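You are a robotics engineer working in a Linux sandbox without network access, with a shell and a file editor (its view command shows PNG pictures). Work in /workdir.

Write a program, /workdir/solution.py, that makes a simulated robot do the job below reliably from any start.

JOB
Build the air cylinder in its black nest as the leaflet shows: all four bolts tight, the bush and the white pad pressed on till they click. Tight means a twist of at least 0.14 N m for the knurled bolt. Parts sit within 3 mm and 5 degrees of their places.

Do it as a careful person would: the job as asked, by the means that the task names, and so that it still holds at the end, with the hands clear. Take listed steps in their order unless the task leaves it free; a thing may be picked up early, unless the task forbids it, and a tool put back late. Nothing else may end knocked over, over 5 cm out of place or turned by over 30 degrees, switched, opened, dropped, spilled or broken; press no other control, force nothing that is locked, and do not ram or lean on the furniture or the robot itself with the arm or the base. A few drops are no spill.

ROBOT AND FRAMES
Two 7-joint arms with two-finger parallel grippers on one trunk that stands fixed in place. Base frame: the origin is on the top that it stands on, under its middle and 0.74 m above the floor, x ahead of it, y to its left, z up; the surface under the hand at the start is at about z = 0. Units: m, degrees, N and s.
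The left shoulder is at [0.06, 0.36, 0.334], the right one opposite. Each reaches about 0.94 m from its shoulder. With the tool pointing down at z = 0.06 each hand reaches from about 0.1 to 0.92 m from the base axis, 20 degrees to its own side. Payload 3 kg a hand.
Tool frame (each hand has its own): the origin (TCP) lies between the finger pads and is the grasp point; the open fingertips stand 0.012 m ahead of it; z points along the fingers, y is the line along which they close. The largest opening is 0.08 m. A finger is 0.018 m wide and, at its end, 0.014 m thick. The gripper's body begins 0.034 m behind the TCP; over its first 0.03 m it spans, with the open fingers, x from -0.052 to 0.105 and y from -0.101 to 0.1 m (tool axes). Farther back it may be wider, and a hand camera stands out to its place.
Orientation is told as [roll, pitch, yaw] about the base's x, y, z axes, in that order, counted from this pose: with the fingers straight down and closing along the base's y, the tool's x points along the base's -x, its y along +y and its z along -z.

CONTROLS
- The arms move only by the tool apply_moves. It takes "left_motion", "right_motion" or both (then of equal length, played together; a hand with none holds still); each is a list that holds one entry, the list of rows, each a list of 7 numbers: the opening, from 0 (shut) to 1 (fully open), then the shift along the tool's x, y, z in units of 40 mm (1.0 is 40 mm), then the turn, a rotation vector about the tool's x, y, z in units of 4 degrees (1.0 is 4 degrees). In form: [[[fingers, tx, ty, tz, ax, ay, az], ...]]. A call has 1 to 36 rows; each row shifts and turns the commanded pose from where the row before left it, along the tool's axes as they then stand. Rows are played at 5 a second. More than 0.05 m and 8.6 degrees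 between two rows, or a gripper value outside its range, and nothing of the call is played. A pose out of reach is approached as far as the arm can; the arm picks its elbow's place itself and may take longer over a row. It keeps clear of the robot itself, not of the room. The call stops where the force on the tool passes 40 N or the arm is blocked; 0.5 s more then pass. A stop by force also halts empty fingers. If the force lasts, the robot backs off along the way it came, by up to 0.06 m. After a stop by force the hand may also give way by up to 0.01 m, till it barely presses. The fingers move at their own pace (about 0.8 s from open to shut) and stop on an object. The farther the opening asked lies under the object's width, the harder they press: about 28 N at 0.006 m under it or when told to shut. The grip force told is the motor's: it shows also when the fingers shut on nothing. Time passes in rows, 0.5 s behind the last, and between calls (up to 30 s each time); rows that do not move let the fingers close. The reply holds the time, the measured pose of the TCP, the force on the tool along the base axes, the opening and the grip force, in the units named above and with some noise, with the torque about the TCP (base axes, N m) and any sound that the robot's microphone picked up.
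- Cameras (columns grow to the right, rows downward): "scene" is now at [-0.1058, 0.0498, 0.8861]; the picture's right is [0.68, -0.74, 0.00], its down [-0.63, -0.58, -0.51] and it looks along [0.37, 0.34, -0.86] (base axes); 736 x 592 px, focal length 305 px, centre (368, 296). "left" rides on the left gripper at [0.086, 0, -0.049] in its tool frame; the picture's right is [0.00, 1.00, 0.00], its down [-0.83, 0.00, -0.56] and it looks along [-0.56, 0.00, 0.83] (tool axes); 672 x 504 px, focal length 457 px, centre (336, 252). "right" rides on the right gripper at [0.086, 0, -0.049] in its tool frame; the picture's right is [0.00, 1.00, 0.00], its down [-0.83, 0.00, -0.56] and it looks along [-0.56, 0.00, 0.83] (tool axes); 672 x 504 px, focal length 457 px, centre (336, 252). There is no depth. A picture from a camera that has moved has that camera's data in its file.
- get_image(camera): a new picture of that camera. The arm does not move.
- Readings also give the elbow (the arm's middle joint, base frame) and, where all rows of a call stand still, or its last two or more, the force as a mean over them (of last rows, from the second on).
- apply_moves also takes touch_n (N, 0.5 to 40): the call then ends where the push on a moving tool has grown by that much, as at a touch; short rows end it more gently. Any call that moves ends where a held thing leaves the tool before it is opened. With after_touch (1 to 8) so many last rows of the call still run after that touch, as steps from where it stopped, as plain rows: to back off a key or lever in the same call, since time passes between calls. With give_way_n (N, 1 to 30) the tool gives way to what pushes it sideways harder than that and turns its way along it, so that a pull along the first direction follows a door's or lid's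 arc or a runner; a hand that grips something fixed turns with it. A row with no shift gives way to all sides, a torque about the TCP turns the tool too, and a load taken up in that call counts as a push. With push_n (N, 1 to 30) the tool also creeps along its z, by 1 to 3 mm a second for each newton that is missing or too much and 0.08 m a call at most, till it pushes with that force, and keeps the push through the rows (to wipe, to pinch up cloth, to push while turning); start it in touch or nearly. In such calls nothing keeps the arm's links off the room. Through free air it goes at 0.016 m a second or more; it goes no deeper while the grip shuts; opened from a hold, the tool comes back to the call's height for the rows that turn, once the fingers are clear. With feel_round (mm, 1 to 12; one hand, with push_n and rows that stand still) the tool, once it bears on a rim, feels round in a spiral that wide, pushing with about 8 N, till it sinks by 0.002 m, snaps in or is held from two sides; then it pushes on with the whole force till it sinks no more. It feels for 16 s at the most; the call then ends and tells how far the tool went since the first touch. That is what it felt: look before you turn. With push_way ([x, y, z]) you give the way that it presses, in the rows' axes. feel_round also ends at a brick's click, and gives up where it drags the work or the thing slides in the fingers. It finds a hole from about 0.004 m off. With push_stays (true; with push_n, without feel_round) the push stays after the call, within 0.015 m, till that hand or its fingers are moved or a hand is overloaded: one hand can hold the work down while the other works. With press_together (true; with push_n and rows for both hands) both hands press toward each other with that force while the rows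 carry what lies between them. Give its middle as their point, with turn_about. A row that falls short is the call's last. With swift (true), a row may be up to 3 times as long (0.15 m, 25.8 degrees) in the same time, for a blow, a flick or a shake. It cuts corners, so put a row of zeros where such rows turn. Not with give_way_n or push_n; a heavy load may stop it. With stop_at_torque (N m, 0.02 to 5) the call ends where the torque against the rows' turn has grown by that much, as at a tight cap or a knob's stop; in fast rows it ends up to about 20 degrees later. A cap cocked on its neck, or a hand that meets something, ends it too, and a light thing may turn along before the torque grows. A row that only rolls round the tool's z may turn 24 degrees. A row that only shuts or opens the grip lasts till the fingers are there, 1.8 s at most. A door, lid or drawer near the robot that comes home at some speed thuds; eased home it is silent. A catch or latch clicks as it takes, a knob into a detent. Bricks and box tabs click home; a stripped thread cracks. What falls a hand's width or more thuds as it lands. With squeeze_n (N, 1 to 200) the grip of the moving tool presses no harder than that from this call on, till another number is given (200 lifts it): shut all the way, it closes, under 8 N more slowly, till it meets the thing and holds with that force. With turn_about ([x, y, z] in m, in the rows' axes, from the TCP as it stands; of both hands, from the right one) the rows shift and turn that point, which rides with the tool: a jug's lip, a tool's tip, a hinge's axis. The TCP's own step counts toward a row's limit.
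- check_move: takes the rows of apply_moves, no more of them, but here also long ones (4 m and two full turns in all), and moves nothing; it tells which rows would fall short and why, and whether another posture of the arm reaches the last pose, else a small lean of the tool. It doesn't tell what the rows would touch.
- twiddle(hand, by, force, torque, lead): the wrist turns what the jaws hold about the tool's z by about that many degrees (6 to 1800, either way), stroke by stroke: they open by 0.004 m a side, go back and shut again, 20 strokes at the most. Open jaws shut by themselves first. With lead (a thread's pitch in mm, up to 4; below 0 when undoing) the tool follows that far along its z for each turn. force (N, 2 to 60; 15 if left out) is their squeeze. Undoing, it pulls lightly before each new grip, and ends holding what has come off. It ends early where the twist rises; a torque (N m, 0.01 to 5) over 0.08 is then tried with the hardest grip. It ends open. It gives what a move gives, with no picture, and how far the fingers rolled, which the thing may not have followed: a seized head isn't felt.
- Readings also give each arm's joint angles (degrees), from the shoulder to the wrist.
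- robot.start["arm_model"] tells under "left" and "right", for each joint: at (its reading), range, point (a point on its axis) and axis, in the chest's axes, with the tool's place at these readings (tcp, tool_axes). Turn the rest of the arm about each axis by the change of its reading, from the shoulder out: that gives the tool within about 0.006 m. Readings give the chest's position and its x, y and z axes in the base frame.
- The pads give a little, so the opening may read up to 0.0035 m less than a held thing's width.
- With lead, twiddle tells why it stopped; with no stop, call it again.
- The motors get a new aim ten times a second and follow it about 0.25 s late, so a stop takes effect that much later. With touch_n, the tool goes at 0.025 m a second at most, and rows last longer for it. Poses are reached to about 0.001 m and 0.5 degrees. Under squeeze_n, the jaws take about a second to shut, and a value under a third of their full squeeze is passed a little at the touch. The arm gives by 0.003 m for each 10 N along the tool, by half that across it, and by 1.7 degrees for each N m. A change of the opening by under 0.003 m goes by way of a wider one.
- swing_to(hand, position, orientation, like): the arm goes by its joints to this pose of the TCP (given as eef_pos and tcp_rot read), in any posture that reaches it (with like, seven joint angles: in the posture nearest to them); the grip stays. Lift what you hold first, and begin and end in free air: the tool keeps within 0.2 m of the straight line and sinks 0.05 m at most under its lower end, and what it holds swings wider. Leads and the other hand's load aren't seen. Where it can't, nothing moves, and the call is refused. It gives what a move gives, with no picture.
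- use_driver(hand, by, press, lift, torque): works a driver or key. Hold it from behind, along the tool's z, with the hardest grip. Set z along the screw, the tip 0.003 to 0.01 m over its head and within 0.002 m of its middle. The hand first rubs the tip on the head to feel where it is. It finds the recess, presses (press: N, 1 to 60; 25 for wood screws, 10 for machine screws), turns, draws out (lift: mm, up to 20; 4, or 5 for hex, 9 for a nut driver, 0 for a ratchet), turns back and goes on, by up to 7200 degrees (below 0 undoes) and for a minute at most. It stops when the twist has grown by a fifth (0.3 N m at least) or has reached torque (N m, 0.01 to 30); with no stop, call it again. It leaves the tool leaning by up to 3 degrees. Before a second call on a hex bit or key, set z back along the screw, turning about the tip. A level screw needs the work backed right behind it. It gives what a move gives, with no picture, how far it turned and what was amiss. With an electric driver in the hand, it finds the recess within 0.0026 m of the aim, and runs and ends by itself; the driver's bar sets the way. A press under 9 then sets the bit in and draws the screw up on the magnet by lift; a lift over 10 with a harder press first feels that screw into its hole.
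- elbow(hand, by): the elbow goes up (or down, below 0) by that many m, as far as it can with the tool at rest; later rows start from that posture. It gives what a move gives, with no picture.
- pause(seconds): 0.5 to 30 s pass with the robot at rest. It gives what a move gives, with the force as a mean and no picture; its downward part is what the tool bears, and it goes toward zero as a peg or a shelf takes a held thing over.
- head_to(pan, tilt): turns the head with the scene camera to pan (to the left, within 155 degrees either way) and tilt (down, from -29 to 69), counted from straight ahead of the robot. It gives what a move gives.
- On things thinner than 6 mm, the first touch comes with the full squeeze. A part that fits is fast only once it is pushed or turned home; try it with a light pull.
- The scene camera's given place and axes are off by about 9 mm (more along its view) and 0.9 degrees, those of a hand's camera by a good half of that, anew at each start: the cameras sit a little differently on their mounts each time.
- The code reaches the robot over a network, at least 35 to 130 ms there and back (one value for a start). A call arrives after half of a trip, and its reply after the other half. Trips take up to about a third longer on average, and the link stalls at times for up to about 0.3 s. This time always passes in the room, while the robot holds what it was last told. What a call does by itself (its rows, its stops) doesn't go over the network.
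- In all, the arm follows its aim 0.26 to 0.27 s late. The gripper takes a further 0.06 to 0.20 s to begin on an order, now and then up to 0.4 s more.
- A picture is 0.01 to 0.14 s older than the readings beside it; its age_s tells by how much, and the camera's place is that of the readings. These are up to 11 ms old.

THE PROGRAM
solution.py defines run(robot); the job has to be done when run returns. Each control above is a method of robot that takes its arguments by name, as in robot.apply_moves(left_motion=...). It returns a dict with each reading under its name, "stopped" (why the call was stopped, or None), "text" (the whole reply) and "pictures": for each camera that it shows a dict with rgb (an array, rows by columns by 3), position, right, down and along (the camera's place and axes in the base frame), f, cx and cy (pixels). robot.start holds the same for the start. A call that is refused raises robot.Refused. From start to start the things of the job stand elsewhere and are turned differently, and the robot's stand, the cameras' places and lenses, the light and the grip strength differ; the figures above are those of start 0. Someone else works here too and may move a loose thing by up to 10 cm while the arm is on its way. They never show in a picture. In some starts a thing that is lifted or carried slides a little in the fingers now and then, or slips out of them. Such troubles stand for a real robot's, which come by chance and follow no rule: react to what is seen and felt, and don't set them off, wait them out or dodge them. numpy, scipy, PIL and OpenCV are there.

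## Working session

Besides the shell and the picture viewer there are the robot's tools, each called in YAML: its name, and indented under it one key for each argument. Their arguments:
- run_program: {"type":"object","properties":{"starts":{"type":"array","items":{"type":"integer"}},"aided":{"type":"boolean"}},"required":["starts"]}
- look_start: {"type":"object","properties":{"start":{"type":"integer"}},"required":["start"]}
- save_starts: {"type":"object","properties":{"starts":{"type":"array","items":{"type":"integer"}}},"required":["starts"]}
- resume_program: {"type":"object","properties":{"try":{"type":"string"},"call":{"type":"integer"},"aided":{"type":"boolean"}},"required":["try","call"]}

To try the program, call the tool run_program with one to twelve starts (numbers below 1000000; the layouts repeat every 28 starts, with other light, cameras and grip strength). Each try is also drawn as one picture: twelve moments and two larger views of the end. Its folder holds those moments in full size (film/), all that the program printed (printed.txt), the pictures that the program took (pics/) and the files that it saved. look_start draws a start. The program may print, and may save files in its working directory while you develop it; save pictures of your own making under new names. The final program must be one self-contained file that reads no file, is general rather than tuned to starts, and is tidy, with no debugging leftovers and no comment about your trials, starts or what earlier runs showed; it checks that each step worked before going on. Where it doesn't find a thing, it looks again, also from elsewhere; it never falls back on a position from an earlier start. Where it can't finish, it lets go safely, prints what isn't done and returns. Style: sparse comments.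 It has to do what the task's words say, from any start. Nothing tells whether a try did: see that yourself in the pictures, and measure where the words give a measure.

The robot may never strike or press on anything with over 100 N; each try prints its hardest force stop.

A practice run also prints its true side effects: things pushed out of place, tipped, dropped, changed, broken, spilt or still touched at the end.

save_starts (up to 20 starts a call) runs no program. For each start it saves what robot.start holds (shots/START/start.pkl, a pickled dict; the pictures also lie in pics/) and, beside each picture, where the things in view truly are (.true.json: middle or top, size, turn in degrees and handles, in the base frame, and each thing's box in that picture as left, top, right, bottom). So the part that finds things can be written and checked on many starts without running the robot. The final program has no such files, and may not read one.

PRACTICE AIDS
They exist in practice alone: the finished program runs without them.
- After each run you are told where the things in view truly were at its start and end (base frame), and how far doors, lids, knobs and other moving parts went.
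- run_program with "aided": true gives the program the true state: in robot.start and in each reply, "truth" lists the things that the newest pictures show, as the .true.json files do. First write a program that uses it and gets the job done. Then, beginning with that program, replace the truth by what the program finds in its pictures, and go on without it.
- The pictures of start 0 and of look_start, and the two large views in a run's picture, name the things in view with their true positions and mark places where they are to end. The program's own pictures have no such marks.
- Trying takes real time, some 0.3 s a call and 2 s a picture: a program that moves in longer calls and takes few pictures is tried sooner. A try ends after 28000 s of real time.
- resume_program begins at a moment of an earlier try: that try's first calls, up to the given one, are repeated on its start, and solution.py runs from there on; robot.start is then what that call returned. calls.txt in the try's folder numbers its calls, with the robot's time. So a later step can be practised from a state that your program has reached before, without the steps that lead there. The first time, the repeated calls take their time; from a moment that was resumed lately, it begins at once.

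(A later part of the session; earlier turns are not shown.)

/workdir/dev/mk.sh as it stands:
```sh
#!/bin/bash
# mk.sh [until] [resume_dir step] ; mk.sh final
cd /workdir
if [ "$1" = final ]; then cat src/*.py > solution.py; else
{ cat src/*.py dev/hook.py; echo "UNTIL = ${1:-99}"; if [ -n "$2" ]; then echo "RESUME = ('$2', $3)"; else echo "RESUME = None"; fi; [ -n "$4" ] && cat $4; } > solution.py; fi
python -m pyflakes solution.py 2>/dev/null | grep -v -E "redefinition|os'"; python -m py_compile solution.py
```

```bash
cd /workdir && sed -n 401,740p src/80_job.py; cat dev/hook.py
```

```text
        self.miss(part)
        arm.rise()

    def measure_held(self, arm, view):
        held = fit_held(arm.held.carried(view.tcp, view.tool), view, self.others())
        arm.held = held.in_tool(view.tcp, view.tool)
        return held

    def pose_for(self, stance, goal, slack=1):
        """The tool pose, near the present one, that has the held part at a goal."""
        arm, planned = self.arms[stance.hand], stance.grip.held
        if max(norm(arm.held.middle - planned.middle) / (6 * MM), norm(arm.held.axis - planned.axis) / 0.08) > slack:
            raise Trouble(f"the {goal.kind} has slid in the fingers")
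        held = arm.held.carried(arm.aim, arm.aim_axes)
        upright = turn_onto(held.axis, goal.axis)
        yaw = Thing(goal.kind, held.at, upright @ held.axes).yaw
        axes = rz(wrap(goal.yaw - yaw, 90) * goal.shape.is_square) @ upright @ arm.aim_axes
        return goal.at - axes @ arm.held.at, axes

    def lower(self, arm, at, axes, ground):
        """Brings a held part to a pose over some ground. If it touches early, it may have slid down that far."""
        if arm.go(at, axes, touch_n=4.5):
            return
        slide = arm.load.floor - ground
        if arm.touched and slide < HOLDS[arm.held.kind][0] * MM:
            arm.held = arm.load.shifted(-slide * UP).in_tool(arm.at, arm.axes)
        arm.shunned.append(arm.goal)
        raise Trouble(f"the {arm.held.kind} met something on its way down")

    def let_go(self, arm):
        arm.held = None
        arm.grip(arm.width + 0.008)

    def set_down(self, stance):
        arm, spot = self.arms[stance.hand], stance.grip.held.carried(stance.at, stance.axes)
        self.swing(arm.hand, stance.posture)
        self.measure_held(arm, self.look(arm.hand))
        at, axes = self.pose_for(stance, spot)
        arm.go(vec(at[:2], arm.aim[2]), axes)
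        if spot.kind == "bolt" and not spot.is_fallen:
            arm.go(at + (SHAPES["bolt block"].height - spot.at[2] + 4 * MM) * UP, axes, touch_n=4)
            self.find_hole(arm)
            at, axes = vec(arm.aim[:2], at[2]), arm.aim_axes
        self.lower(arm, at + 8 * MM * UP, axes, spot.floor)
        arm.go(at - 6 * MM * UP, axes, speed=0.01, touch_n=3)
        self.let_go(arm)
        self.loose.append(spot)
        arm.rise()
        arm.grip(FULL_OPENING)
        if self.taken.is_fallen or spot.tilt or not self.locate(spot, self.look(arm.hand), 4 * MM):
            self.miss(spot)

    def insert(self, step, stance):
        """Aims the held part by sight and lowers it to where it is let go."""
        arm = self.arms[stance.hand]
        self.swing(arm.hand, stance.posture)
        for above in (8, 4):
            view = self.look(arm.hand)
            self.locate(self.built[step.guide], view, 2 * MM, [self.measure_held(arm, view)])
            at, axes = self.pose_for(stance, self.place_of(step, step.meets + above))
            arm.go(vec(at[:2], max(arm.aim[2], at[2])), axes)
            self.lower(arm, at, axes, step.meets * MM)
        arm.clicked = False
        if step.kind == "bolt":
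            self.find_hole(arm)
        for _ in range(4):
            drop = arm.load.at[2] - (step.release - 5 * (not step.falls)) * MM
            arm.go(arm.aim - max(drop, 0) * UP, speed=0.02, touch_n=6)
            if arm.clicked or arm.load.at[2] < (step.release + (5 if step.clicks else 2.2)) * MM:
                return arm
            self.measure_held(arm, self.look(arm.hand))
            if arm.load.tilt > 4 or norm((arm.load.middle - self.place_of(step, 0).at)[:2]) > 5 * MM:
                break
            arm.push(10, feel_round=3)
        raise Trouble(f"the {step.name} does not go in")

    def find_hole(self, arm):
        """Feels for the hole with light touches of a bolt's tip, then brings the bolt's head over the tip."""
        start, axes = arm.aim, arm.aim_axes
        for aside in (0 * UP, *2.8 * MM * rz(np.arange(0, 360, 60))[:, 0], *5.5 * MM * rz(np.arange(0, 360, 30))[:, 0]):
            if aside.any():
                arm.go(vec(arm.aim[:2], start[2]), axes)
                arm.go(start + aside)
            arm.go(start + aside - 0.01 * UP, speed=0.01, touch_n=2.5)
            if arm.at[2] < start[2] - 7.5 * MM:
                tip = arm.held.at - aside @ axes
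                turn = turn_onto(arm.held.axis, arm.held.top - tip)
                arm.held = Thing("bolt", tip, turn @ arm.held.axes)
                if aside.any():
                    arm.go(arm.aim + axes @ (tip - turn.T @ tip), axes @ turn.T)
                return
        raise Trouble("the bolt does not find its hole")

    def push_home(self, arm, step):
        for force in (10, 20) if step.clicks else (5,):
            if not arm.clicked:
                arm.push(force)

    def press(self, arm, step):
        """Presses a part home with the fingertips' lowest edge; tells whether that got down far enough."""
        edge = vec(FINGER_END[0] * np.clip(-20 * arm.aim_axes[2, 0], -1, 1), 0, TIP)
        at = self.place_of(step, step.seat).top - arm.aim_axes @ edge
        arm.go(vec(arm.aim[:2], max(at[2] + 0.018, arm.aim[2])))
        arm.grip(0.013 if step.kind == "bush" else 0)
        arm.go(vec(at[:2], arm.aim[2]))
        arm.go(at - 5 * MM * UP, speed=0.008, touch_n=4)
        self.push_home(arm, step)
        return arm.at[2] < at[2] + 2 * MM

    def put(self, step, stance):
        arm = self.insert(step, stance)
        if not step.falls and not arm.clicked:
            arm.push(10)
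        if step.kind == "cushion ring":
            arm.go(arm.aim + 0.7 * MM * UP)
        self.let_go(arm)
        self.confirm(arm, step, step.kind != "cushion ring" or self.press(arm, step))

    def confirm(self, arm, step, home):
        """Takes the hand back and checks by sight that the part is in its place."""
        part = self.place_of(step, step.seat)
        self.lost.append(part)
        arm.rise()
        arm.grip(FULL_OPENING)
        if part.kind in IN_BARREL:
            seen = self.is_in_barrel(part)
        else:
            seen = self.locate(part, self.look(arm.hand), 1.5 * MM, least=PLAINLY_SEEN if part.kind == "bolt" else SEEN)
        if not (home and seen):
            raise Trouble(f"the {step.name} is not seen in its place")
        self.lost.remove(part)
        self.built[step.name] = part

    def reseat(self, step):
        """Comes back to push a part home. Between the bolts, the bush has to be gripped for that."""
        gripped = step.kind == "bush" and "bolt 1" in self.built
        spins = range(0, 360, 90 if gripped else 10)
        site = replace(self.goal(step), work=self.work(self.built.get(step.name)), spins=spins)
        stance = self.planner().cheapest(itertools.product(HANDS, grips(site.thing), [site]))
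        if not stance:
            raise Trouble(f"no arm can press the {step.name}")
        arm = self.arms[stance.hand]
        arm.grip(stance.grip.opening)
        self.swing(arm.hand, stance.posture)
        arm.clicked = False
        if gripped:
            if not arm.go(stance.at + 2 * MM * UP, touch_n=4):
                arm.fall_short()
            arm.grip(0)
            self.push_home(arm, step)
            self.let_go(arm)
        elif step.clicks:
            self.press(arm, step)
        else:
            self.confirm(arm, step, self.press(arm, step))
        arm.rise()

    def line_up(self, head):
        """Turns the front head back if it has been knocked out of line with the rear one."""
        others, yaw = self.others(head), self.built["rear head"].yaw
        for _ in range(4):
            views = self.views_of(head.top, 1, 0.2)
            fits = [fit(head.moved(vec(0, 0, 0, turn * UP)), views, level(MM, 5), others) for turn in range(0, 90, 9)]
            error = wrap(yaw - max(fits, key=lambda pair: pair[1])[0].yaw, 90)
            head.axes = rz(yaw - error)
            if abs(error) < 2.5:
                return
            site = Site(head, (HOVER,), self.work(head), sweep=abs(error))
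            if not (stance := self.planner().cheapest(itertools.product(HANDS, grips(head), [site]))):
                break
            arm = self.arms[stance.hand]
            arm.grip(FULL_OPENING)
            self.swing(arm.hand, stance.posture)
            if arm.go(stance.at, stance.axes, touch_n=4):
                arm.grip(0)
                arm.go(head.at + rz(error) @ (stance.at - head.at), rz(error) @ stance.axes)
                arm.grip(FULL_OPENING)
            arm.rise()
        raise Trouble("the front head is out of line")

    def secure(self):
        """Presses the bush and the pad again while fewer of them are heard to have caught than are on."""
        steps = [step for step in STEPS if step.clicks and step.name in self.built]
        for step in steps[::-1] * 2:
            if self.readings["catches"] < len(steps):
                self.persist(self.reseat, step)
        if self.readings["catches"] < len(steps):
            print(f"Not certain: no click of the {' or the '.join(step.name for step in steps)} was heard")
        self.readings["catches"] = len(steps)

    # ------------------------------------------------------------ the bolts

    def reach_bolt(self, step, depth, sweeps):
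        """Brings the open fingers around a bolt's head."""
        bolt = self.built[step.name]
        site = Site(standing("bolt", bolt.at, 0, BOLT_HOME), (0.04, 0.028), self.work(bolt))
        heading = self.built["front head"].yaw + np.degrees(np.arctan2(step.offset[1], step.offset[0]))
        stance = turning_stance(self.planner().rooms, site, heading, depth, sweeps)
        if not stance:
            raise Trouble(f"no arm can turn the {step.name}")
        arm = self.arms[stance.hand]
        arm.grip(FULL_OPENING)
        self.swing(arm.hand, stance.posture)
        if not self.locate(bolt, self.look(arm.hand), 1.5 * MM):
            raise Trouble(f"the {step.name} is not seen in its place")
        at = stance.at + (bolt.at - site.thing.at) * (1, 1, 0)
        arm.grip(stance.grip.opening)
        if not arm.go(at, stance.axes, touch_n=5):
            raise Trouble(f"the hand met something above the {step.name}")
        return arm, bolt, stance.site.sweep

    def run_down(self, step, short=0):
        """Screws a bolt in till it bears, or till it is so many degrees short of that."""
        arm, bolt, sweep = self.reach_bolt(step, 9 * MM, (50, 40, 30, 20))
        stops = 0
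        while (left := BOLT_TURN - self.turned[step.name]) > (short + 2 * sweep if short else -720):
            count = 3 if left - short > 6 * sweep + 100 else 1
            angle, stopped = arm.stroke(bolt.at, sweep, 25, RUN_DOWN_TWIST, count)
            self.turned[step.name] += angle
            bolt.at[2] = BOLT_HOME + max(left - angle, 0) / 360 * MM
            stops += stopped
            if stopped and (left < 400 or stops > 2):
                break
        arm.rise()

    def tighten(self, step, twists):
        """Tells how far the bolt turned before it took one of the twists."""
        arm, bolt, sweep = self.reach_bolt(step, 13 * MM, (20,))
        total = 0
        for twist in twists:
            angle, stopped = arm.stroke(bolt.at, sweep, 2.5, twist)
            total += angle
            if stopped:
                arm.rise()
                return total
        raise Trouble(f"the {step.name} does not get tight")

    def fasten(self, bolts):
        """Crosswise, with the first bolt held back so that the head stays level; then round till none yields."""
        for centred in self.built["piston"], self.built["bush"]:
            centred.at[:2] = self.built["front head"].at[:2]
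        self.persist(self.run_down, bolts[0], 60)
        for step in (*bolts[1:], bolts[0]):
            self.persist(self.run_down, step)
        for twists in TIGHT_TWISTS, *[TIGHT_TWISTS[3:]] * 3:
            if max(self.persist(self.tighten, step, twists) for step in bolts) < 12:
                return

    # ------------------------------------------------------------ the steps

    def retreat(self):
        """After a mishap the hand goes back up. It leaves behind what it has lost, or what has stuck fast."""
        for arm in self.arms.values():
            with suppress(Dropped):
                if arm.held and arm.width > arm.held_width - 3.5 * MM and (arm.rise(touch_n=10) or not arm.touched):
                    continue
            if arm.held:
                self.lost.append(arm.load)
            if not arm.opening:
                self.let_go(arm)
            arm.rise()

    def start_afresh(self):
        for arm in self.arms.values():
            arm.shunned.clear()

    def persist(self, action, *arguments):
        for attempt in range(ATTEMPTS):
            try:
                return action(*arguments)
            except Trouble as trouble:
                print(f"{trouble}")
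                self.retreat()
                if attempt == ATTEMPTS - 1 or isinstance(trouble, Missing):
                    raise

    def advance(self, step):
        """Makes one move toward having the step's part in place."""
        self.tries["move"] += 1
        if self.tries["move"] > 2 * ATTEMPTS:
            raise Missing(f"the {step.name} cannot be brought to its place")
        holder = next((arm for arm in self.arms.values() if arm.held), None)
        while self.lost and not holder:
            self.recover(self.lost[0], step)
        if step.name in self.built:
            return None
        parts = [self.taken] if holder else self.loose
        if any(part.kind == step.kind == "bush" and part.is_fallen for part in parts):
            step = replace(step, release=BUSH_HELD_SIDEWAYS)
        if holder:
            self.tries["put"] += 1
            stance = self.plan_held(holder, step, self.tries["put"] > 3)
        else:
            move, self.tries["put"] = self.forestall(step) or self.plan(step), 0
            self.tries["draw"] += bool(move.raked or not move.put)
            if not move.put:
                return self.draw(move.take)
            self.take(move.take)
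            if move.raked:
                return self.rake(move.raked, move.put)
            stance = move.put
        return self.put(step, stance) if stance.site.thing.at[2] == step.release * MM else self.set_down(stance)

    def do(self, step):
        while step.name not in self.built:
            self.persist(self.advance, step)
        self.start_afresh()
        self.tries.clear()
        if step.kind == "bush":
            self.persist(self.line_up, self.built["front head"])
        if step.corner == 3:
            self.fasten([other for other in STEPS if other.kind == "bolt"])
        if step.corner in (None, 3):
            self.secure()

    def finish(self):
        for arm in self.arms.values():
            with suppress(Trouble):
                if arm.held:
                    self.set_down(self.plan_held(arm, STEPS[0], True))
                self.swing(arm.hand, PARKED)


def run(robot):
    job, left = Job(robot), list(STEPS)
    try:
        job.survey()
        while left:
            job.do(left[0])
            left.pop(0)
    except Trouble as trouble:
        print(f"Not done, as {trouble}: {', '.join(step.name for step in left)}")
    job.finish()


# ======== development hooks
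import pickle, time, traceback, sys, os
np.set_printoptions(suppress=True, precision=1, linewidth=200)
_log = open('log.txt', 'w'); _rec = open('rec.pkl', 'wb'); _N = [0]; _V = [0]; _last = {}
def LOG(*a): print(*a, file=_log, flush=True)
def REC(*a): pickle.dump(a, _rec); _rec.flush()
def _t(t): return (t.kind, t.at.copy(), t.axes.copy())
def _s(t): return f'{t.kind} {t.at*1000} yaw {t.yaw:.1f} lean {np.degrees(t.axis[:2])}'
class Proxy:
    def __init__(s, r): s.r = r; s.start = r.start; s.Refused = r.Refused
    def __getattr__(s, name):
        def f(**k):
            _N[0] += 1
            try: rep = getattr(s.r, name)(**k)
            except s.r.Refused as e: LOG(_N[0], name, 'REFUSED', e, k.get('like') and np.round(k['like'])); raise
            h = k.get('hand') or k.get('camera') or ('left' if 'left_motion' in k else 'right' if 'right_motion' in k else None)
            if name == 'get_image': _last['truth'] = rep.get('truth'); return rep
            if not h: return rep
            std = ('stop', 'stopped', 'text', 'clock', 'pictures', 'truth', 'chest', 'head pan', 'left', 'right')
            extra = {a: b for a, b in rep.items() if not a.startswith(std)}
            q = np.array(rep[h + '_joint angles']); rows = k.pop(h + '_motion', None)
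            arg = f"dq {np.abs(q - k['like']).max():.0f}" if name == 'swing_to' else str({a: np.round(np.float64(b), 2).tolist() for a, b in k.items() if a != 'hand'})[1:-1]
            if rows: r = np.array(rows[0]); arg += f' o{r[-1,0]*80:.0f} d{r[:,1:4].sum(0)*40} r{r[:,4:].sum(0)*4}'
            LOG(f"  {_N[0]} {rep['clock']:.0f}s {name[:5]} {h[0]} {arg} -> {np.array(rep[h+'_eef_pos'])*1000} {np.array(rep[h+'_tcp_rot'])} F{np.array(rep[h+'_force'])} T{np.array(rep[h+'_ft_torque'])*100} w{rep[h+'_width']*1000:.1f} q{q.round().astype(int)}", (rep['stopped'] or '')[:110], extra or '')
            return rep
        return f
_view0 = View.__init__
def _view(s, picture, lens, opening, balls):
    _view0(s, picture, lens, opening, balls); s.id = _N[0]
    REC('view', s.id, dict(picture, rgb=cv2.imencode('.png', s.rgb)[1]), lens.copy(), opening, balls, _last.get('truth'))
View.__init__ = _view
_fit0 = fit
def fit(thing, views, doubts, others=(), *a, **k):
    r = _fit0(thing, views, doubts, others, *a, **k)
    if len(views) < 2 and thing.kind != 'pads' and sys._getframe(1).f_code.co_name not in ('<genexpr>', '<listcomp>', 'fallen_candidates', 'line_up'):
        REC('fit', _t(thing), [v.id for v in views], doubts, [_t(o) for o in others], _t(r[0]), r[1], sys._getframe(1).f_code.co_name.replace('match', 'fit_held'))
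        tr = [t for t in _last.get('truth') or [] if t['name'].endswith(thing.kind)]
        tr = min(tr, key=lambda t: norm(t['centre'] - r[0].middle)) if tr else None
        LOG('fit', sys._getframe(1).f_code.co_name, [v.id for v in views], _s(r[0]), 'moved', (r[0].at - thing.at) * 1000, f'c {r[1]:.2f}', f"TRUE {np.array(tr['centre'])*1000} z{tr['foot_top_z']} yaw {tr['yaw']} tilt {tr['tilt']}" if tr else '')
    return r
def _trace(name):
    f0 = getattr(Job, name)
    def f(s, *a, **k):
        LOG('>>', name, *[_s(x) if isinstance(x, Thing) else f'stance {x.site.thing.kind} {x.hand} rise {x.rise*1000:.0f} {x.at*1000} {Rotation.from_matrix(x.axes @ DOWN).as_euler("xyz", degrees=True)} q{x.posture.round()} cost {x.cost:.1f} held {x.grip.held.middle*1000}' if isinstance(x, Stance) else x.name if isinstance(x, Step) else x if isinstance(x, str) else '' for x in a])
        try: return f0(s, *a, **k)
        except Trouble as e: LOG('!! TROUBLE in', name, e); raise
    setattr(Job, name, f)
for _n in ('take', 'put', 'set_down', 'tighten', 'search', 'press', 'run_down', 'draw', 'rake', 'reseat', 'recover', 'find_hole', 'confirm', 'line_up'):
    if hasattr(Job, _n): _trace(_n)
def _dump(job):
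    b = job.base
    return dict(base=(b.left_wall, b.front_wall, [_t(l) for l in b.leaflets], np.float16(b.clutter)), lists={k: [_t(t) for t in getattr(job, k)] for k in ('fixtures', 'loose', 'lost')}, built={k: _t(t) for k, t in job.built.items()},
                arms={h: (a.lens, a.bias, a.opening) for h, a in job.arms.items()}, calls=_N[0])
_do0, _survey0, _run0 = Job.do, Job.survey, run
def _do(s, step):
    k = STEPS.index(step)
    if k < _last.get('from', 0): return
    pickle.dump(_dump(s), open(f'state{k}.pkl', 'wb')); LOG(f'==== step {k} {step.kind} after call {_N[0]} real {time.time() - _last["t0"]:.0f} cpu {time.process_time():.0f}')
    if k > UNTIL: raise SystemExit
    return _do0(s, step)
def _survey(s):
    if not RESUME:
        _survey0(s); REC('lens', {h: a.lens for h, a in s.arms.items()}); LOG('lens', *[a.lens * [1e3, 1e3, 1e3, 10, 10, 10] for a in s.arms.values()]); return
    d = pickle.load(open(f'/workdir/runs/{RESUME[0]}/state{RESUME[1]}.pkl', 'rb')); _last['from'] = RESUME[1]; _N[0] = d['calls']
    b = d['base']; s.base = Room(b[0], b[1], tuple(Thing(*l) for l in b[2]), clutter=np.float32(b[3])); s.built = {k: Thing(*t) for k, t in d['built'].items()}
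    for k, l in d['lists'].items(): setattr(s, k, [Thing(*t) for t in l])
    for h, a in s.arms.items(): a.lens, a.bias, a.opening = d['arms'][h]
Job.do, Job.survey = _do, _survey
def run(robot):
    _last['t0'] = time.time()
    try: _run0(Proxy(robot))
    except SystemExit: pass
    except Exception: LOG(traceback.format_exc()); print(traceback.format_exc()[-300:])
    LOG('END real', time.time() - _last['t0'])

_go0 = Arm.go
def _go(s, at, axes=None, **k):
    r = _go0(s, at, axes, **k)
    LOG('    err', (s.at - at) * 1000, turn_of(s.axes @ s.aim_axes.T), *(['foot', s.load.at * 1000] if s.held else []))
    return r
Arm.go = _go

_search0, _look0 = Job.search, Job.look
def _look(s, hand):
    v = _look0(s, hand); _last.setdefault('seen', []).append((v.id, _last.get('truth'))); return v
def _search(s, part, step):
    _last['seen'] = []; found = None
    try:
        found = _search0(s, part, step); return found
    finally:
        tr = None
        for _, T in _last['seen']:
            c = [t for t in T or [] if t['name'].endswith(part.kind) and not any(o.kind == part.kind and norm(o.middle - t['centre']) < .012 for o in s.others())]
            tr = min(c, key=lambda t: norm((found or part).middle[:2] - t['centre'][:2])) if c else tr
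        REC('search', _t(part), [i for i, _ in _last['seen']], [_t(o) for o in s.others()], found and _t(found), tr, step.name, _dump(s))
        LOG('>> SEARCHED', found and _s(found), found and f'tilt {found.tilt:.0f} middle {found.middle * 1000}', 'from', part.middle * 1000, tr and f"TRUE {np.array(tr['centre'])*1000} z{tr['foot_top_z']} yaw {tr['yaw']} tilt {tr['tilt']}", [i for i, _ in _last['seen']])
Job.search, Job.look = _search, _look
```

```bash
cd /workdir && dev/mk.sh final && cp solution.py data/final_v1.py && df -h /workdir | tail -1 && du -sh runs
```

```text
/dev/vda        252G  9.5G   72G  12% /
7.6G	runs
```

run_program:
  starts: [252,253,254,255,256,257,258,259,260,261,262,263]

```text
start 252: the program ran to its end; ended at 1845 s after 1054 calls; force stops 0; side effects: none; picture: runs/030_start252/film.png
truly, at the start (base frame, m): cushion ring middle [0.42, 0.61, 0.005], turned 142.0 degrees; cylinder barrel middle [0.265, 0.58, 0.035], turned 174.0 degrees; piston middle [0.357, 0.616, 0.056], turned -27.0 degrees; return spring middle [0.358, 0.563, 0.02], turned -76.0 degrees; guide bush middle [0.433, 0.4, 0.011], turned -18.0 degrees; clamp pad middle [0.269, 0.267, 0.011], turned -99.0 degrees; knurled bolt middle [0.358, 0.328, 0.067], turned 103.0 degrees; knurled bolt middle [0.368, 0.283, 0.067], turned 103.0 degrees; knurled bolt middle [0.378, 0.24, 0.067], turned 103.0 degrees; knurled bolt middle [0.389, 0.196, 0.067], turned 103.0 degrees; leaflet middle [0.587, 0.552, 0.133], turned -91.0 degrees; bolt block middle [0.373, 0.262, 0.028], turned -77.0 degrees; leaflet middle [0.584, -0.21, 0.133], turned -90.0 degrees; spark guard middle [0.36, 0.093, 0.029], turned -86.0 degrees; end stop middle [0.3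, 0.075, 0.018], turned 90.0 degrees
truly, at the end (base frame, m): rear head middle [0.322, 0.465, 0.02], turned -90.0 degrees; cylinder barrel middle [0.33, 0.465, 0.061], turned 168.0 degrees; piston middle [0.33, 0.465, 0.088], turned -40.0 degrees; front head middle [0.33, 0.465, 0.101], turned -1.0 degrees; guide bush middle [0.33, 0.465, 0.111], turned -3.0 degrees; clamp pad middle [0.269, 0.267, 0.011], turned -99.0 degrees; knurled bolt middle [0.309, 0.487, 0.079], turned 122.0 degrees; knurled bolt middle [0.308, 0.444, 0.079], turned 77.0 degrees; knurled bolt middle [0.351, 0.443, 0.079], turned 114.0 degrees; knurled bolt middle [0.352, 0.486, 0.079], turned 147.0 degrees
the bolt 2 is not seen in its place
the bolt 2 is not seen in its place
the bolt 2 is not seen in its place
the bolt 2 is not seen in its place
the bolt 2 is not seen in its place
the bolt 2 is not seen in its place
the bolt 2 is not seen in its place
the bolt 2 is not seen in its place
the bolt 2 is not seen in its place
the bolt 2 is not seen in its place
the bolt 2 is not seen in its place
the bolt 2 is not seen in its place
the bolt 2 is not seen in its place
the bolt 2 is not seen in its place
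the bolt 2 is not seen in its place
the bolt 2 is not seen in its place
Not done, as the bolt 2 is not seen in its place: bolt 4, wiper ring, pad

start 253: the program ran to its end; ended at 2274 s after 1371 calls; force stops 0; side effects: none; picture: runs/030_start253/film.png
truly, at the start (base frame, m): rear head middle [0.236, 0.728, 0.012], turned -114.0 degrees; cushion ring middle [0.21, 0.54, 0.005], turned -4.0 degrees; cylinder barrel middle [0.253, 0.377, 0.035], turned 100.0 degrees; piston middle [0.409, 0.472, 0.056], turned 145.0 degrees; magnet ring middle [0.158, 0.578, 0.005], turned -30.0 degrees; return spring middle [0.467, 0.5, 0.02], turned 68.0 degrees; front head middle [0.339, 0.606, 0.011], turned -167.0 degrees; wiper ring middle [0.11, 0.504, 0.005], turned 156.0 degrees; guide bush middle [0.48, 0.188, 0.011], turned -4.0 degrees; clamp pad middle [0.312, 0.35, 0.011], turned 23.0 degrees; knurled bolt middle [0.366, 0.352, 0.067], turned 99.0 degrees; knurled bolt middle [0.373, 0.306, 0.067], turned 99.0 degrees; knurled bolt middle [0.389, 0.217, 0.067], turned 99.0 degrees; spark guard middle [0.36, 0.093, 0.029], turned -86.0 degrees; leaflet middle [0.584, -0.21, 0.133], turned -90.0 degrees; end stop middle [0.3, 0.075, 0.018], turned 90.0 degrees
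truly, at the end (base frame, m): rear head middle [0.322, 0.465, 0.02], turned -91.0 degrees; cylinder barrel middle [0.33, 0.465, 0.061], turned 56.0 degrees; piston middle [0.33, 0.465, 0.088], turned 92.0 degrees; front head middle [0.33, 0.465, 0.101], turned 179.0 degrees; wiper ring middle [0.33, 0.465, 0.126], turned 79.0 degrees; guide bush middle [0.33, 0.465, 0.111], turned -7.0 degrees; clamp pad middle [0.33, 0.465, 0.143], turned 76.0 degrees; knurled bolt middle [0.309, 0.487, 0.079], turned 88.0 degrees; knurled bolt middle [0.308, 0.444, 0.079], turned 74.0 degrees; knurled bolt middle [0.351, 0.443, 0.079], turned 82.0 degrees; knurled bolt middle [0.352, 0.486, 0.079], turned 150.0 degrees

start 254: the program ran to its end; ended at 2135 s after 1277 calls; force stops 0; side effects: none; picture: runs/030_start254/film.png
truly, at the start (base frame, m): rear head middle [0.195, 0.287, 0.012], turned 168.0 degrees; cushion ring middle [0.296, 0.318, 0.005], turned 153.0 degrees; cylinder barrel middle [0.415, 0.682, 0.035], turned 105.0 degrees; piston middle [0.251, 0.676, 0.056], turned -22.0 degrees; return spring middle [0.456, 0.5, 0.02], turned 10.0 degrees; wiper ring middle [0.264, 0.22, 0.005], turned -3.0 degrees; guide bush middle [0.421, 0.403, 0.011], turned -36.0 degrees; clamp pad middle [0.339, 0.568, 0.011], turned 46.0 degrees; knurled bolt middle [0.391, 0.34, 0.067], turned 114.0 degrees; knurled bolt middle [0.41, 0.298, 0.067], turned 114.0 degrees; knurled bolt middle [0.428, 0.257, 0.067], turned 114.0 degrees; knurled bolt middle [0.448, 0.216, 0.067], turned 114.0 degrees; leaflet middle [0.598, 0.493, 0.133], turned -90.0 degrees; spark guard middle [0.36, 0.093, 0.029], turned -86.0 degrees; bolt block middle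 [0.419, 0.278, 0.028], turned -66.0 degrees; end stop middle [0.3, 0.075, 0.018], turned 90.0 degrees
truly, at the end (base frame, m): rear head middle [0.323, 0.465, 0.02], turned -90.0 degrees; cylinder barrel middle [0.33, 0.465, 0.061], turned 146.0 degrees; front head middle [0.33, 0.465, 0.101], turned 180.0 degrees; wiper ring middle [0.331, 0.465, 0.126], turned -152.0 degrees; guide bush middle [0.33, 0.465, 0.111], turned -31.0 degrees; clamp pad middle [0.331, 0.465, 0.143], turned 39.0 degrees; knurled bolt middle [0.309, 0.487, 0.079], turned 110.0 degrees; knurled bolt middle [0.352, 0.443, 0.079], turned 120.0 degrees; knurled bolt middle [0.352, 0.486, 0.079], turned 158.0 degrees; knurled bolt middle [0.309, 0.444, 0.079], turned 116.0 degrees

start 255: the program ran to its end; ended at 190 s after 129 calls; force stops 0; side effects: none; picture: runs/030_start255/film.png
truly, at the start (base frame, m): rear head middle [0.382, 0.493, 0.012], turned 140.0 degrees; cushion ring middle [0.425, 0.604, 0.005], turned 62.0 degrees; magnet ring middle [0.49, 0.607, 0.005], turned -172.0 degrees; front head middle [0.251, 0.249, 0.011], turned -73.0 degrees; guide bush middle [0.085, 0.228, 0.011], turned -25.0 degrees; clamp pad middle [0.277, 0.139, 0.011], turned -75.0 degrees; knurled bolt middle [0.397, 0.202, 0.067], turned 77.0 degrees; knurled bolt middle [0.386, 0.157, 0.067], turned 77.0 degrees; knurled bolt middle [0.376, 0.113, 0.067], turned 77.0 degrees; knurled bolt middle [0.366, 0.069, 0.067], turned 77.0 degrees; leaflet middle [0.574, 0.347, 0.133], turned -89.0 degrees; bolt block middle [0.381, 0.135, 0.028], turned -103.0 degrees; spark guard middle [0.36, -0.007, 0.029], turned -86.0 degrees; leaflet middle [0.584, -0.31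, 0.133], turned -90.0 degrees
truly, at the end (base frame, m): rear head middle [0.382, 0.493, 0.012], turned 140.0 degrees; cushion ring middle [0.425, 0.604, 0.005], turned 62.0 degrees; cylinder barrel middle [0.225, 0.644, 0.035], turned 165.0 degrees; magnet ring middle [0.49, 0.607, 0.005], turned -172.0 degrees; return spring middle [0.284, 0.529, 0.02], turned 138.0 degrees; front head middle [0.251, 0.249, 0.011], turned -73.0 degrees; wiper ring middle [0.161, 0.229, 0.005], turned -22.0 degrees; guide bush middle [0.085, 0.228, 0.011], turned -25.0 degrees; clamp pad middle [0.277, 0.139, 0.011], turned -75.0 degrees; knurled bolt middle [0.397, 0.202, 0.067], turned 77.0 degrees; knurled bolt middle [0.386, 0.157, 0.067], turned 77.0 degrees; knurled bolt middle [0.376, 0.113, 0.067], turned 77.0 degrees; knurled bolt middle [0.366, 0.069, 0.067], turned 77.0 degrees
Not done, as the bush is nowhere to be seen: rear head, cushion ring, barrel, piston, magnet ring, spring, front head, bush, bolt 1, bolt 2, bolt 3, bolt 4, wiper ring, pad

start 256: the program ran to its end; ended at 1636 s after 1013 calls; force stops 0; side effects: none; picture: runs/030_start256/film.png
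truly, at the start (base frame, m): rear head middle [0.392, 0.646, 0.012], turned 113.0 degrees; cushion ring middle [0.235, 0.346, 0.005], turned 71.0 degrees; cylinder barrel middle [0.431, 0.336, 0.035], turned 38.0 degrees; piston middle [0.408, 0.441, 0.056], turned -30.0 degrees; return spring middle [0.204, 0.219, 0.02], turned -51.0 degrees; front head middle [0.315, 0.243, 0.011], turned -129.0 degrees; wiper ring middle [0.295, 0.137, 0.005], turned -65.0 degrees; clamp pad middle [0.119, 0.175, 0.011], turned 44.0 degrees; knurled bolt middle [0.445, 0.235, 0.067], turned 86.0 degrees; knurled bolt middle [0.441, 0.189, 0.067], turned 86.0 degrees; knurled bolt middle [0.438, 0.144, 0.067], turned 86.0 degrees; knurled bolt middle [0.436, 0.099, 0.067], turned 86.0 degrees; leaflet middle [0.59, 0.393, 0.133], turned -90.0 degrees; bolt block middle [0.44, 0.166, 0.028], turned -94.0 degrees; spark guard middle [0.36, -0.007, 0.029], turned -86.0 degrees; end stop middle [0.3, -0.025, 0.018], turned 90.0 degrees
truly, at the end (base frame, m): rear head middle [0.322, 0.365, 0.02], turned -90.0 degrees; cylinder barrel middle [0.33, 0.365, 0.061], turned -165.0 degrees; piston middle [0.33, 0.365, 0.088], turned -52.0 degrees; front head middle [0.33, 0.365, 0.101], turned -90.0 degrees; guide bush middle [0.33, 0.365, 0.111], turned -19.0 degrees; clamp pad middle [0.33, 0.365, 0.143], turned -38.0 degrees; knurled bolt middle [0.351, 0.344, 0.079], turned 94.0 degrees; knurled bolt middle [0.308, 0.386, 0.079], turned 119.0 degrees; knurled bolt middle [0.308, 0.343, 0.079], turned -168.0 degrees; knurled bolt middle [0.351, 0.387, 0.079], turned 80.0 degrees
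the rear head has left the fingers

start 257: the program ran to its end; ended at 1428 s after 930 calls; force stops 0; side effects: none; picture: runs/030_start257/film.png
truly, at the start (base frame, m): rear head middle [0.213, 0.297, 0.012], turned 171.0 degrees; cushion ring middle [0.464, 0.297, 0.005], turned 178.0 degrees; cylinder barrel middle [0.397, 0.295, 0.035], turned 10.0 degrees; piston middle [0.333, 0.148, 0.056], turned 102.0 degrees; magnet ring middle [0.363, 0.412, 0.005], turned 71.0 degrees; return spring middle [0.416, 0.441, 0.02], turned 74.0 degrees; front head middle [0.215, 0.146, 0.011], turned 51.0 degrees; wiper ring middle [0.175, 0.072, 0.005], turned -85.0 degrees; guide bush middle [0.303, 0.43, 0.011], turned 33.0 degrees; clamp pad middle [0.308, 0.097, 0.011], turned 127.0 degrees; knurled bolt middle [0.459, 0.171, 0.067], turned 73.0 degrees; knurled bolt middle [0.445, 0.127, 0.067], turned 73.0 degrees; knurled bolt middle [0.432, 0.084, 0.067], turned 73.0 degrees; knurled bolt middle [0.42, 0.04, 0.067], turned 73.0 degrees; bolt block middle [0.439, 0.106, 0.028], turned -107.0 degrees; spark guard middle [0.36, -0.107, 0.029], turned -86.0 degrees
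truly, at the end (base frame, m): rear head middle [0.323, 0.265, 0.02], turned -90.0 degrees; cylinder barrel middle [0.331, 0.265, 0.061], turned 10.0 degrees; piston middle [0.331, 0.265, 0.088], turned 144.0 degrees; magnet ring middle [0.331, 0.266, 0.051], turned 38.0 degrees; return spring middle [0.331, 0.269, 0.075], turned 34.0 degrees; front head middle [0.331, 0.265, 0.101], turned 90.0 degrees; guide bush middle [0.331, 0.265, 0.111], turned -19.0 degrees; clamp pad middle [0.331, 0.265, 0.143], turned -59.0 degrees; knurled bolt middle [0.309, 0.286, 0.079], turned 134.0 degrees; knurled bolt middle [0.352, 0.243, 0.079], turned 89.0 degrees; knurled bolt middle [0.309, 0.243, 0.079], turned 8.0 degrees; knurled bolt middle [0.352, 0.286, 0.079], turned 20.0 degrees

start 258: the program ran to its end; ended at 1559 s after 964 calls; force stops 0; side effects: none; picture: runs/030_start258/film.png
truly, at the start (base frame, m): rear head middle [0.235, 0.539, 0.012], turned -152.0 degrees; piston middle [0.436, 0.529, 0.056], turned -96.0 degrees; magnet ring middle [0.28, 0.644, 0.005], turned 125.0 degrees; front head middle [0.395, 0.281, 0.011], turned 120.0 degrees; wiper ring middle [0.339, 0.495, 0.005], turned -155.0 degrees; guide bush middle [0.156, 0.255, 0.011], turned 120.0 degrees; clamp pad middle [0.255, 0.293, 0.011], turned -124.0 degrees; knurled bolt middle [0.311, 0.237, 0.067], turned 52.0 degrees; knurled bolt middle [0.283, 0.201, 0.067], turned 52.0 degrees; knurled bolt middle [0.255, 0.165, 0.067], turned 52.0 degrees; knurled bolt middle [0.228, 0.129, 0.067], turned 52.0 degrees; spark guard middle [0.36, -0.007, 0.029], turned -86.0 degrees; leaflet middle [0.588, 0.397, 0.133], turned -91.0 degrees; end stop middle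 [0.3, -0.025, 0.018], turned 90.0 degrees; bolt block middle [0.269, 0.183, 0.028], turned -128.0 degrees; leaflet middle [0.584, -0.31, 0.133], turned -90.0 degrees
truly, at the end (base frame, m): rear head middle [0.322, 0.365, 0.02], turned -90.0 degrees; cylinder barrel middle [0.33, 0.364, 0.061], turned 89.0 degrees; piston middle [0.33, 0.364, 0.088], turned -117.0 degrees; front head middle [0.33, 0.365, 0.101], turned 90.0 degrees; wiper ring middle [0.329, 0.364, 0.126], turned 178.0 degrees; guide bush middle [0.33, 0.365, 0.111], turned 179.0 degrees; clamp pad middle [0.33, 0.364, 0.143], turned -161.0 degrees; knurled bolt middle [0.351, 0.343, 0.079], turned 38.0 degrees; knurled bolt middle [0.351, 0.386, 0.079], turned 32.0 degrees; knurled bolt middle [0.308, 0.343, 0.079], turned 129.0 degrees; knurled bolt middle [0.308, 0.386, 0.079], turned 73.0 degrees

start 259: the program ran to its end; ended at 2287 s after 1368 calls; force stops 1, the hardest at 40 N; side effects: none; picture: runs/030_start259/film.png
truly, at the start (base frame, m): rear head middle [0.191, 0.613, 0.012], turned 150.0 degrees; cushion ring middle [0.449, 0.284, 0.005], turned 46.0 degrees; cylinder barrel middle [0.341, 0.606, 0.035], turned -154.0 degrees; piston middle [0.359, 0.703, 0.056], turned 94.0 degrees; magnet ring middle [0.098, 0.694, 0.005], turned 0.0 degrees; return spring middle [0.454, 0.414, 0.02], turned 85.0 degrees; front head middle [0.469, 0.152, 0.011], turned -73.0 degrees; wiper ring middle [0.194, 0.43, 0.005], turned -98.0 degrees; guide bush middle [0.283, 0.302, 0.011], turned 13.0 degrees; clamp pad middle [0.392, 0.435, 0.011], turned 171.0 degrees; knurled bolt middle [0.371, 0.368, 0.067], turned 96.0 degrees; knurled bolt middle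 [0.375, 0.322, 0.067], turned 96.0 degrees; knurled bolt middle [0.386, 0.233, 0.067], turned 96.0 degrees; leaflet middle [0.584, -0.21, 0.133], turned -90.0 degrees; spark guard middle [0.36, 0.093, 0.029], turned -86.0 degrees; end stop middle [0.3, 0.075, 0.018], turned 90.0 degrees
truly, at the end (base frame, m): rear head middle [0.322, 0.465, 0.02], turned -90.0 degrees; cylinder barrel middle [0.33, 0.465, 0.061], turned -162.0 degrees; front head middle [0.33, 0.465, 0.101], turned 179.0 degrees; wiper ring middle [0.33, 0.465, 0.126], turned -148.0 degrees; guide bush middle [0.33, 0.465, 0.111], turned 76.0 degrees; clamp pad middle [0.33, 0.465, 0.143], turned 176.0 degrees; knurled bolt middle [0.308, 0.487, 0.079], turned 95.0 degrees; knurled bolt middle [0.351, 0.444, 0.079], turned 79.0 degrees; knurled bolt middle [0.308, 0.444, 0.079], turned 76.0 degrees; knurled bolt middle [0.351, 0.487, 0.079], turned 151.0 degrees
the wiper ring has slid in the fingers

start 260: the program ran to its end; ended at 2155 s after 1352 calls; force stops 0; side effects: none; picture: runs/030_start260/film.png
truly, at the start (base frame, m): rear head middle [0.268, 0.312, 0.012], turned 72.0 degrees; cylinder barrel middle [0.356, 0.334, 0.035], turned 64.0 degrees; piston middle [0.387, 0.434, 0.056], turned 70.0 degrees; magnet ring middle [0.324, 0.478, 0.005], turned 142.0 degrees; return spring middle [0.186, 0.128, 0.02], turned -78.0 degrees; front head middle [0.095, 0.112, 0.011], turned -150.0 degrees; wiper ring middle [0.189, 0.194, 0.005], turned 72.0 degrees; guide bush middle [0.342, -0.067, 0.011], turned 174.0 degrees; clamp pad middle [0.421, 0.173, 0.011], turned 143.0 degrees; knurled bolt middle [0.399, 0.12, 0.067], turned 103.0 degrees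; knurled bolt middle [0.408, 0.075, 0.067], turned 103.0 degrees; knurled bolt middle [0.418, 0.031, 0.067], turned 103.0 degrees; knurled bolt middle [0.429, -0.013, 0.067], turned 103.0 degrees; leaflet middle [0.574, 0.288, 0.133], turned -88.0 degrees; bolt block middle [0.413, 0.053, 0.028], turned -77.0 degrees; spark guard middle [0.36, -0.157, 0.029], turned -86.0 degrees
truly, at the end (base frame, m): rear head middle [0.322, 0.215, 0.02], turned -91.0 degrees; cylinder barrel middle [0.33, 0.215, 0.061], turned 78.0 degrees; piston middle [0.33, 0.215, 0.088], turned 55.0 degrees; magnet ring middle [0.33, 0.215, 0.051], turned 133.0 degrees; return spring middle [0.332, 0.216, 0.075], turned -144.0 degrees; front head middle [0.33, 0.215, 0.101], turned -91.0 degrees; wiper ring middle [0.33, 0.215, 0.126], turned -84.0 degrees; clamp pad middle [0.33, 0.215, 0.143], turned -180.0 degrees; knurled bolt middle [0.309, 0.237, 0.079], turned 11.0 degrees; knurled bolt middle [0.308, 0.194, 0.079], turned 61.0 degrees; knurled bolt middle [0.351, 0.193, 0.079], turned 113.0 degrees; knurled bolt middle [0.352, 0.236, 0.079], turned 61.0 degrees
the front head has left the fingers
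the bush is no longer where it was

start 261: the program ran to its end; ended at 1489 s after 996 calls; force stops 0; side effects: none; picture: runs/030_start261/film.png
truly, at the start (base frame, m): rear head middle [0.289, 0.391, 0.012], turned -115.0 degrees; cushion ring middle [0.234, 0.228, 0.005], turned 32.0 degrees; cylinder barrel middle [0.279, 0.151, 0.035], turned 96.0 degrees; piston middle [0.428, 0.217, 0.056], turned -28.0 degrees; magnet ring middle [0.462, 0.293, 0.005], turned -173.0 degrees; front head middle [0.088, 0.222, 0.011], turned -13.0 degrees; wiper ring middle [0.441, 0.352, 0.005], turned -144.0 degrees; guide bush middle [0.161, 0.045, 0.011], turned 82.0 degrees; clamp pad middle [0.209, 0.103, 0.011], turned -103.0 degrees; knurled bolt middle [0.409, 0.156, 0.067], turned 86.0 degrees; knurled bolt middle [0.406, 0.111, 0.067], turned 86.0 degrees; knurled bolt middle [0.403, 0.066, 0.067], turned 86.0 degrees; knurled bolt middle [0.402, 0.02, 0.067], turned 86.0 degrees; bolt block middle [0.405, 0.088, 0.028], turned -94.0 degrees; leaflet middle [0.594, 0.305, 0.133], turned -90.0 degrees; spark guard middle [0.36, -0.107, 0.029], turned -86.0 degrees
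truly, at the end (base frame, m): rear head middle [0.322, 0.265, 0.02], turned -91.0 degrees; cylinder barrel middle [0.33, 0.265, 0.061], turned 44.0 degrees; piston middle [0.33, 0.265, 0.088], turned -18.0 degrees; front head middle [0.33, 0.265, 0.101], turned 89.0 degrees; wiper ring middle [0.33, 0.265, 0.126], turned -147.0 degrees; guide bush middle [0.33, 0.265, 0.111], turned -144.0 degrees; clamp pad middle [0.33, 0.265, 0.143], turned -163.0 degrees; knurled bolt middle [0.308, 0.244, 0.079], turned 58.0 degrees; knurled bolt middle [0.351, 0.243, 0.079], turned 138.0 degrees; knurled bolt middle [0.352, 0.286, 0.079], turned 33.0 degrees; knurled bolt middle [0.309, 0.287, 0.079], turned 114.0 degrees

start 262: the program ran to its end; ended at 1565 s after 1069 calls; force stops 0; side effects: none; picture: runs/030_start262/film.png
truly, at the start (base frame, m): rear head middle [0.197, 0.219, 0.012], turned 118.0 degrees; cylinder barrel middle [0.294, 0.435, 0.035], turned -91.0 degrees; piston middle [0.445, 0.258, 0.056], turned 46.0 degrees; return spring middle [0.392, 0.413, 0.02], turned -155.0 degrees; front head middle [0.308, 0.17, 0.011], turned 100.0 degrees; wiper ring middle [0.083, 0.08, 0.005], turned 38.0 degrees; guide bush middle [0.159, 0.099, 0.011], turned -163.0 degrees; clamp pad middle [0.24, 0.126, 0.011], turned -27.0 degrees; knurled bolt middle [0.409, 0.131, 0.067], turned 88.0 degrees; knurled bolt middle [0.407, 0.085, 0.067], turned 88.0 degrees; knurled bolt middle [0.406, 0.04, 0.067], turned 88.0 degrees; knurled bolt middle [0.405, -0.005, 0.067], turned 88.0 degrees; leaflet middle [0.594, 0.305, 0.133], turned -90.0 degrees; bolt block middle [0.407, 0.063, 0.028], turned -92.0 degrees; spark guard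 middle [0.36, -0.107, 0.029], turned -86.0 degrees
truly, at the end (base frame, m): rear head middle [0.322, 0.265, 0.02], turned -89.0 degrees; cylinder barrel middle [0.33, 0.265, 0.061], turned -135.0 degrees; piston middle [0.33, 0.265, 0.088], turned 91.0 degrees; magnet ring middle [0.33, 0.265, 0.051], turned 9.0 degrees; return spring middle [0.33, 0.269, 0.075], turned -169.0 degrees; front head middle [0.33, 0.265, 0.101], turned 0.0 degrees; guide bush middle [0.33, 0.265, 0.111], turned 100.0 degrees; clamp pad middle [0.33, 0.265, 0.143], turned -43.0 degrees; knurled bolt middle [0.352, 0.244, 0.079], turned 86.0 degrees; knurled bolt middle [0.309, 0.244, 0.079], turned -8.0 degrees; knurled bolt middle [0.351, 0.287, 0.079], turned 14.0 degrees; knurled bolt middle [0.308, 0.287, 0.079], turned 95.0 degrees

start 263: the program ran to its end; ended at 1897 s after 1202 calls; force stops 0; side effects: none; picture: runs/030_start263/film.png
truly, at the start (base frame, m): rear head middle [0.333, 0.558, 0.012], turned 102.0 degrees; magnet ring middle [0.347, 0.466, 0.005], turned -10.0 degrees; return spring middle [0.373, 0.265, 0.02], turned -52.0 degrees; front head middle [0.427, 0.487, 0.011], turned -101.0 degrees; wiper ring middle [0.164, 0.265, 0.005], turned -148.0 degrees; guide bush middle [0.432, 0.172, 0.011], turned -97.0 degrees; clamp pad middle [0.417, 0.09, 0.011], turned 15.0 degrees; knurled bolt middle [0.273, 0.229, 0.067], turned 86.0 degrees; knurled bolt middle [0.269, 0.184, 0.067], turned 86.0 degrees; knurled bolt middle [0.266, 0.139, 0.067], turned 86.0 degrees; knurled bolt middle [0.264, 0.093, 0.067], turned 86.0 degrees; leaflet middle [0.577, 0.38, 0.133], turned -90.0 degrees; spark guard middle [0.36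, -0.007, 0.029], turned -86.0 degrees; end stop middle [0.3, -0.025, 0.018], turned 90.0 degrees; bolt block middle [0.268, 0.161, 0.028], turned -94.0 degrees; probe cradle middle [0.215, 0.024, 0.012], turned -87.0 degrees
truly, at the end (base frame, m): rear head middle [0.322, 0.365, 0.02], turned -91.0 degrees; cylinder barrel middle [0.33, 0.365, 0.061], turned 39.0 degrees; piston middle [0.33, 0.365, 0.088], turned -109.0 degrees; front head middle [0.33, 0.365, 0.101], turned 89.0 degrees; wiper ring middle [0.33, 0.365, 0.126], turned -178.0 degrees; guide bush middle [0.33, 0.365, 0.111], turned -85.0 degrees; clamp pad middle [0.33, 0.365, 0.143], turned -168.0 degrees; knurled bolt middle [0.351, 0.344, 0.079], turned -72.0 degrees; knurled bolt middle [0.308, 0.344, 0.079], turned 124.0 degrees; knurled bolt middle [0.309, 0.387, 0.079], turned 95.0 degrees
```

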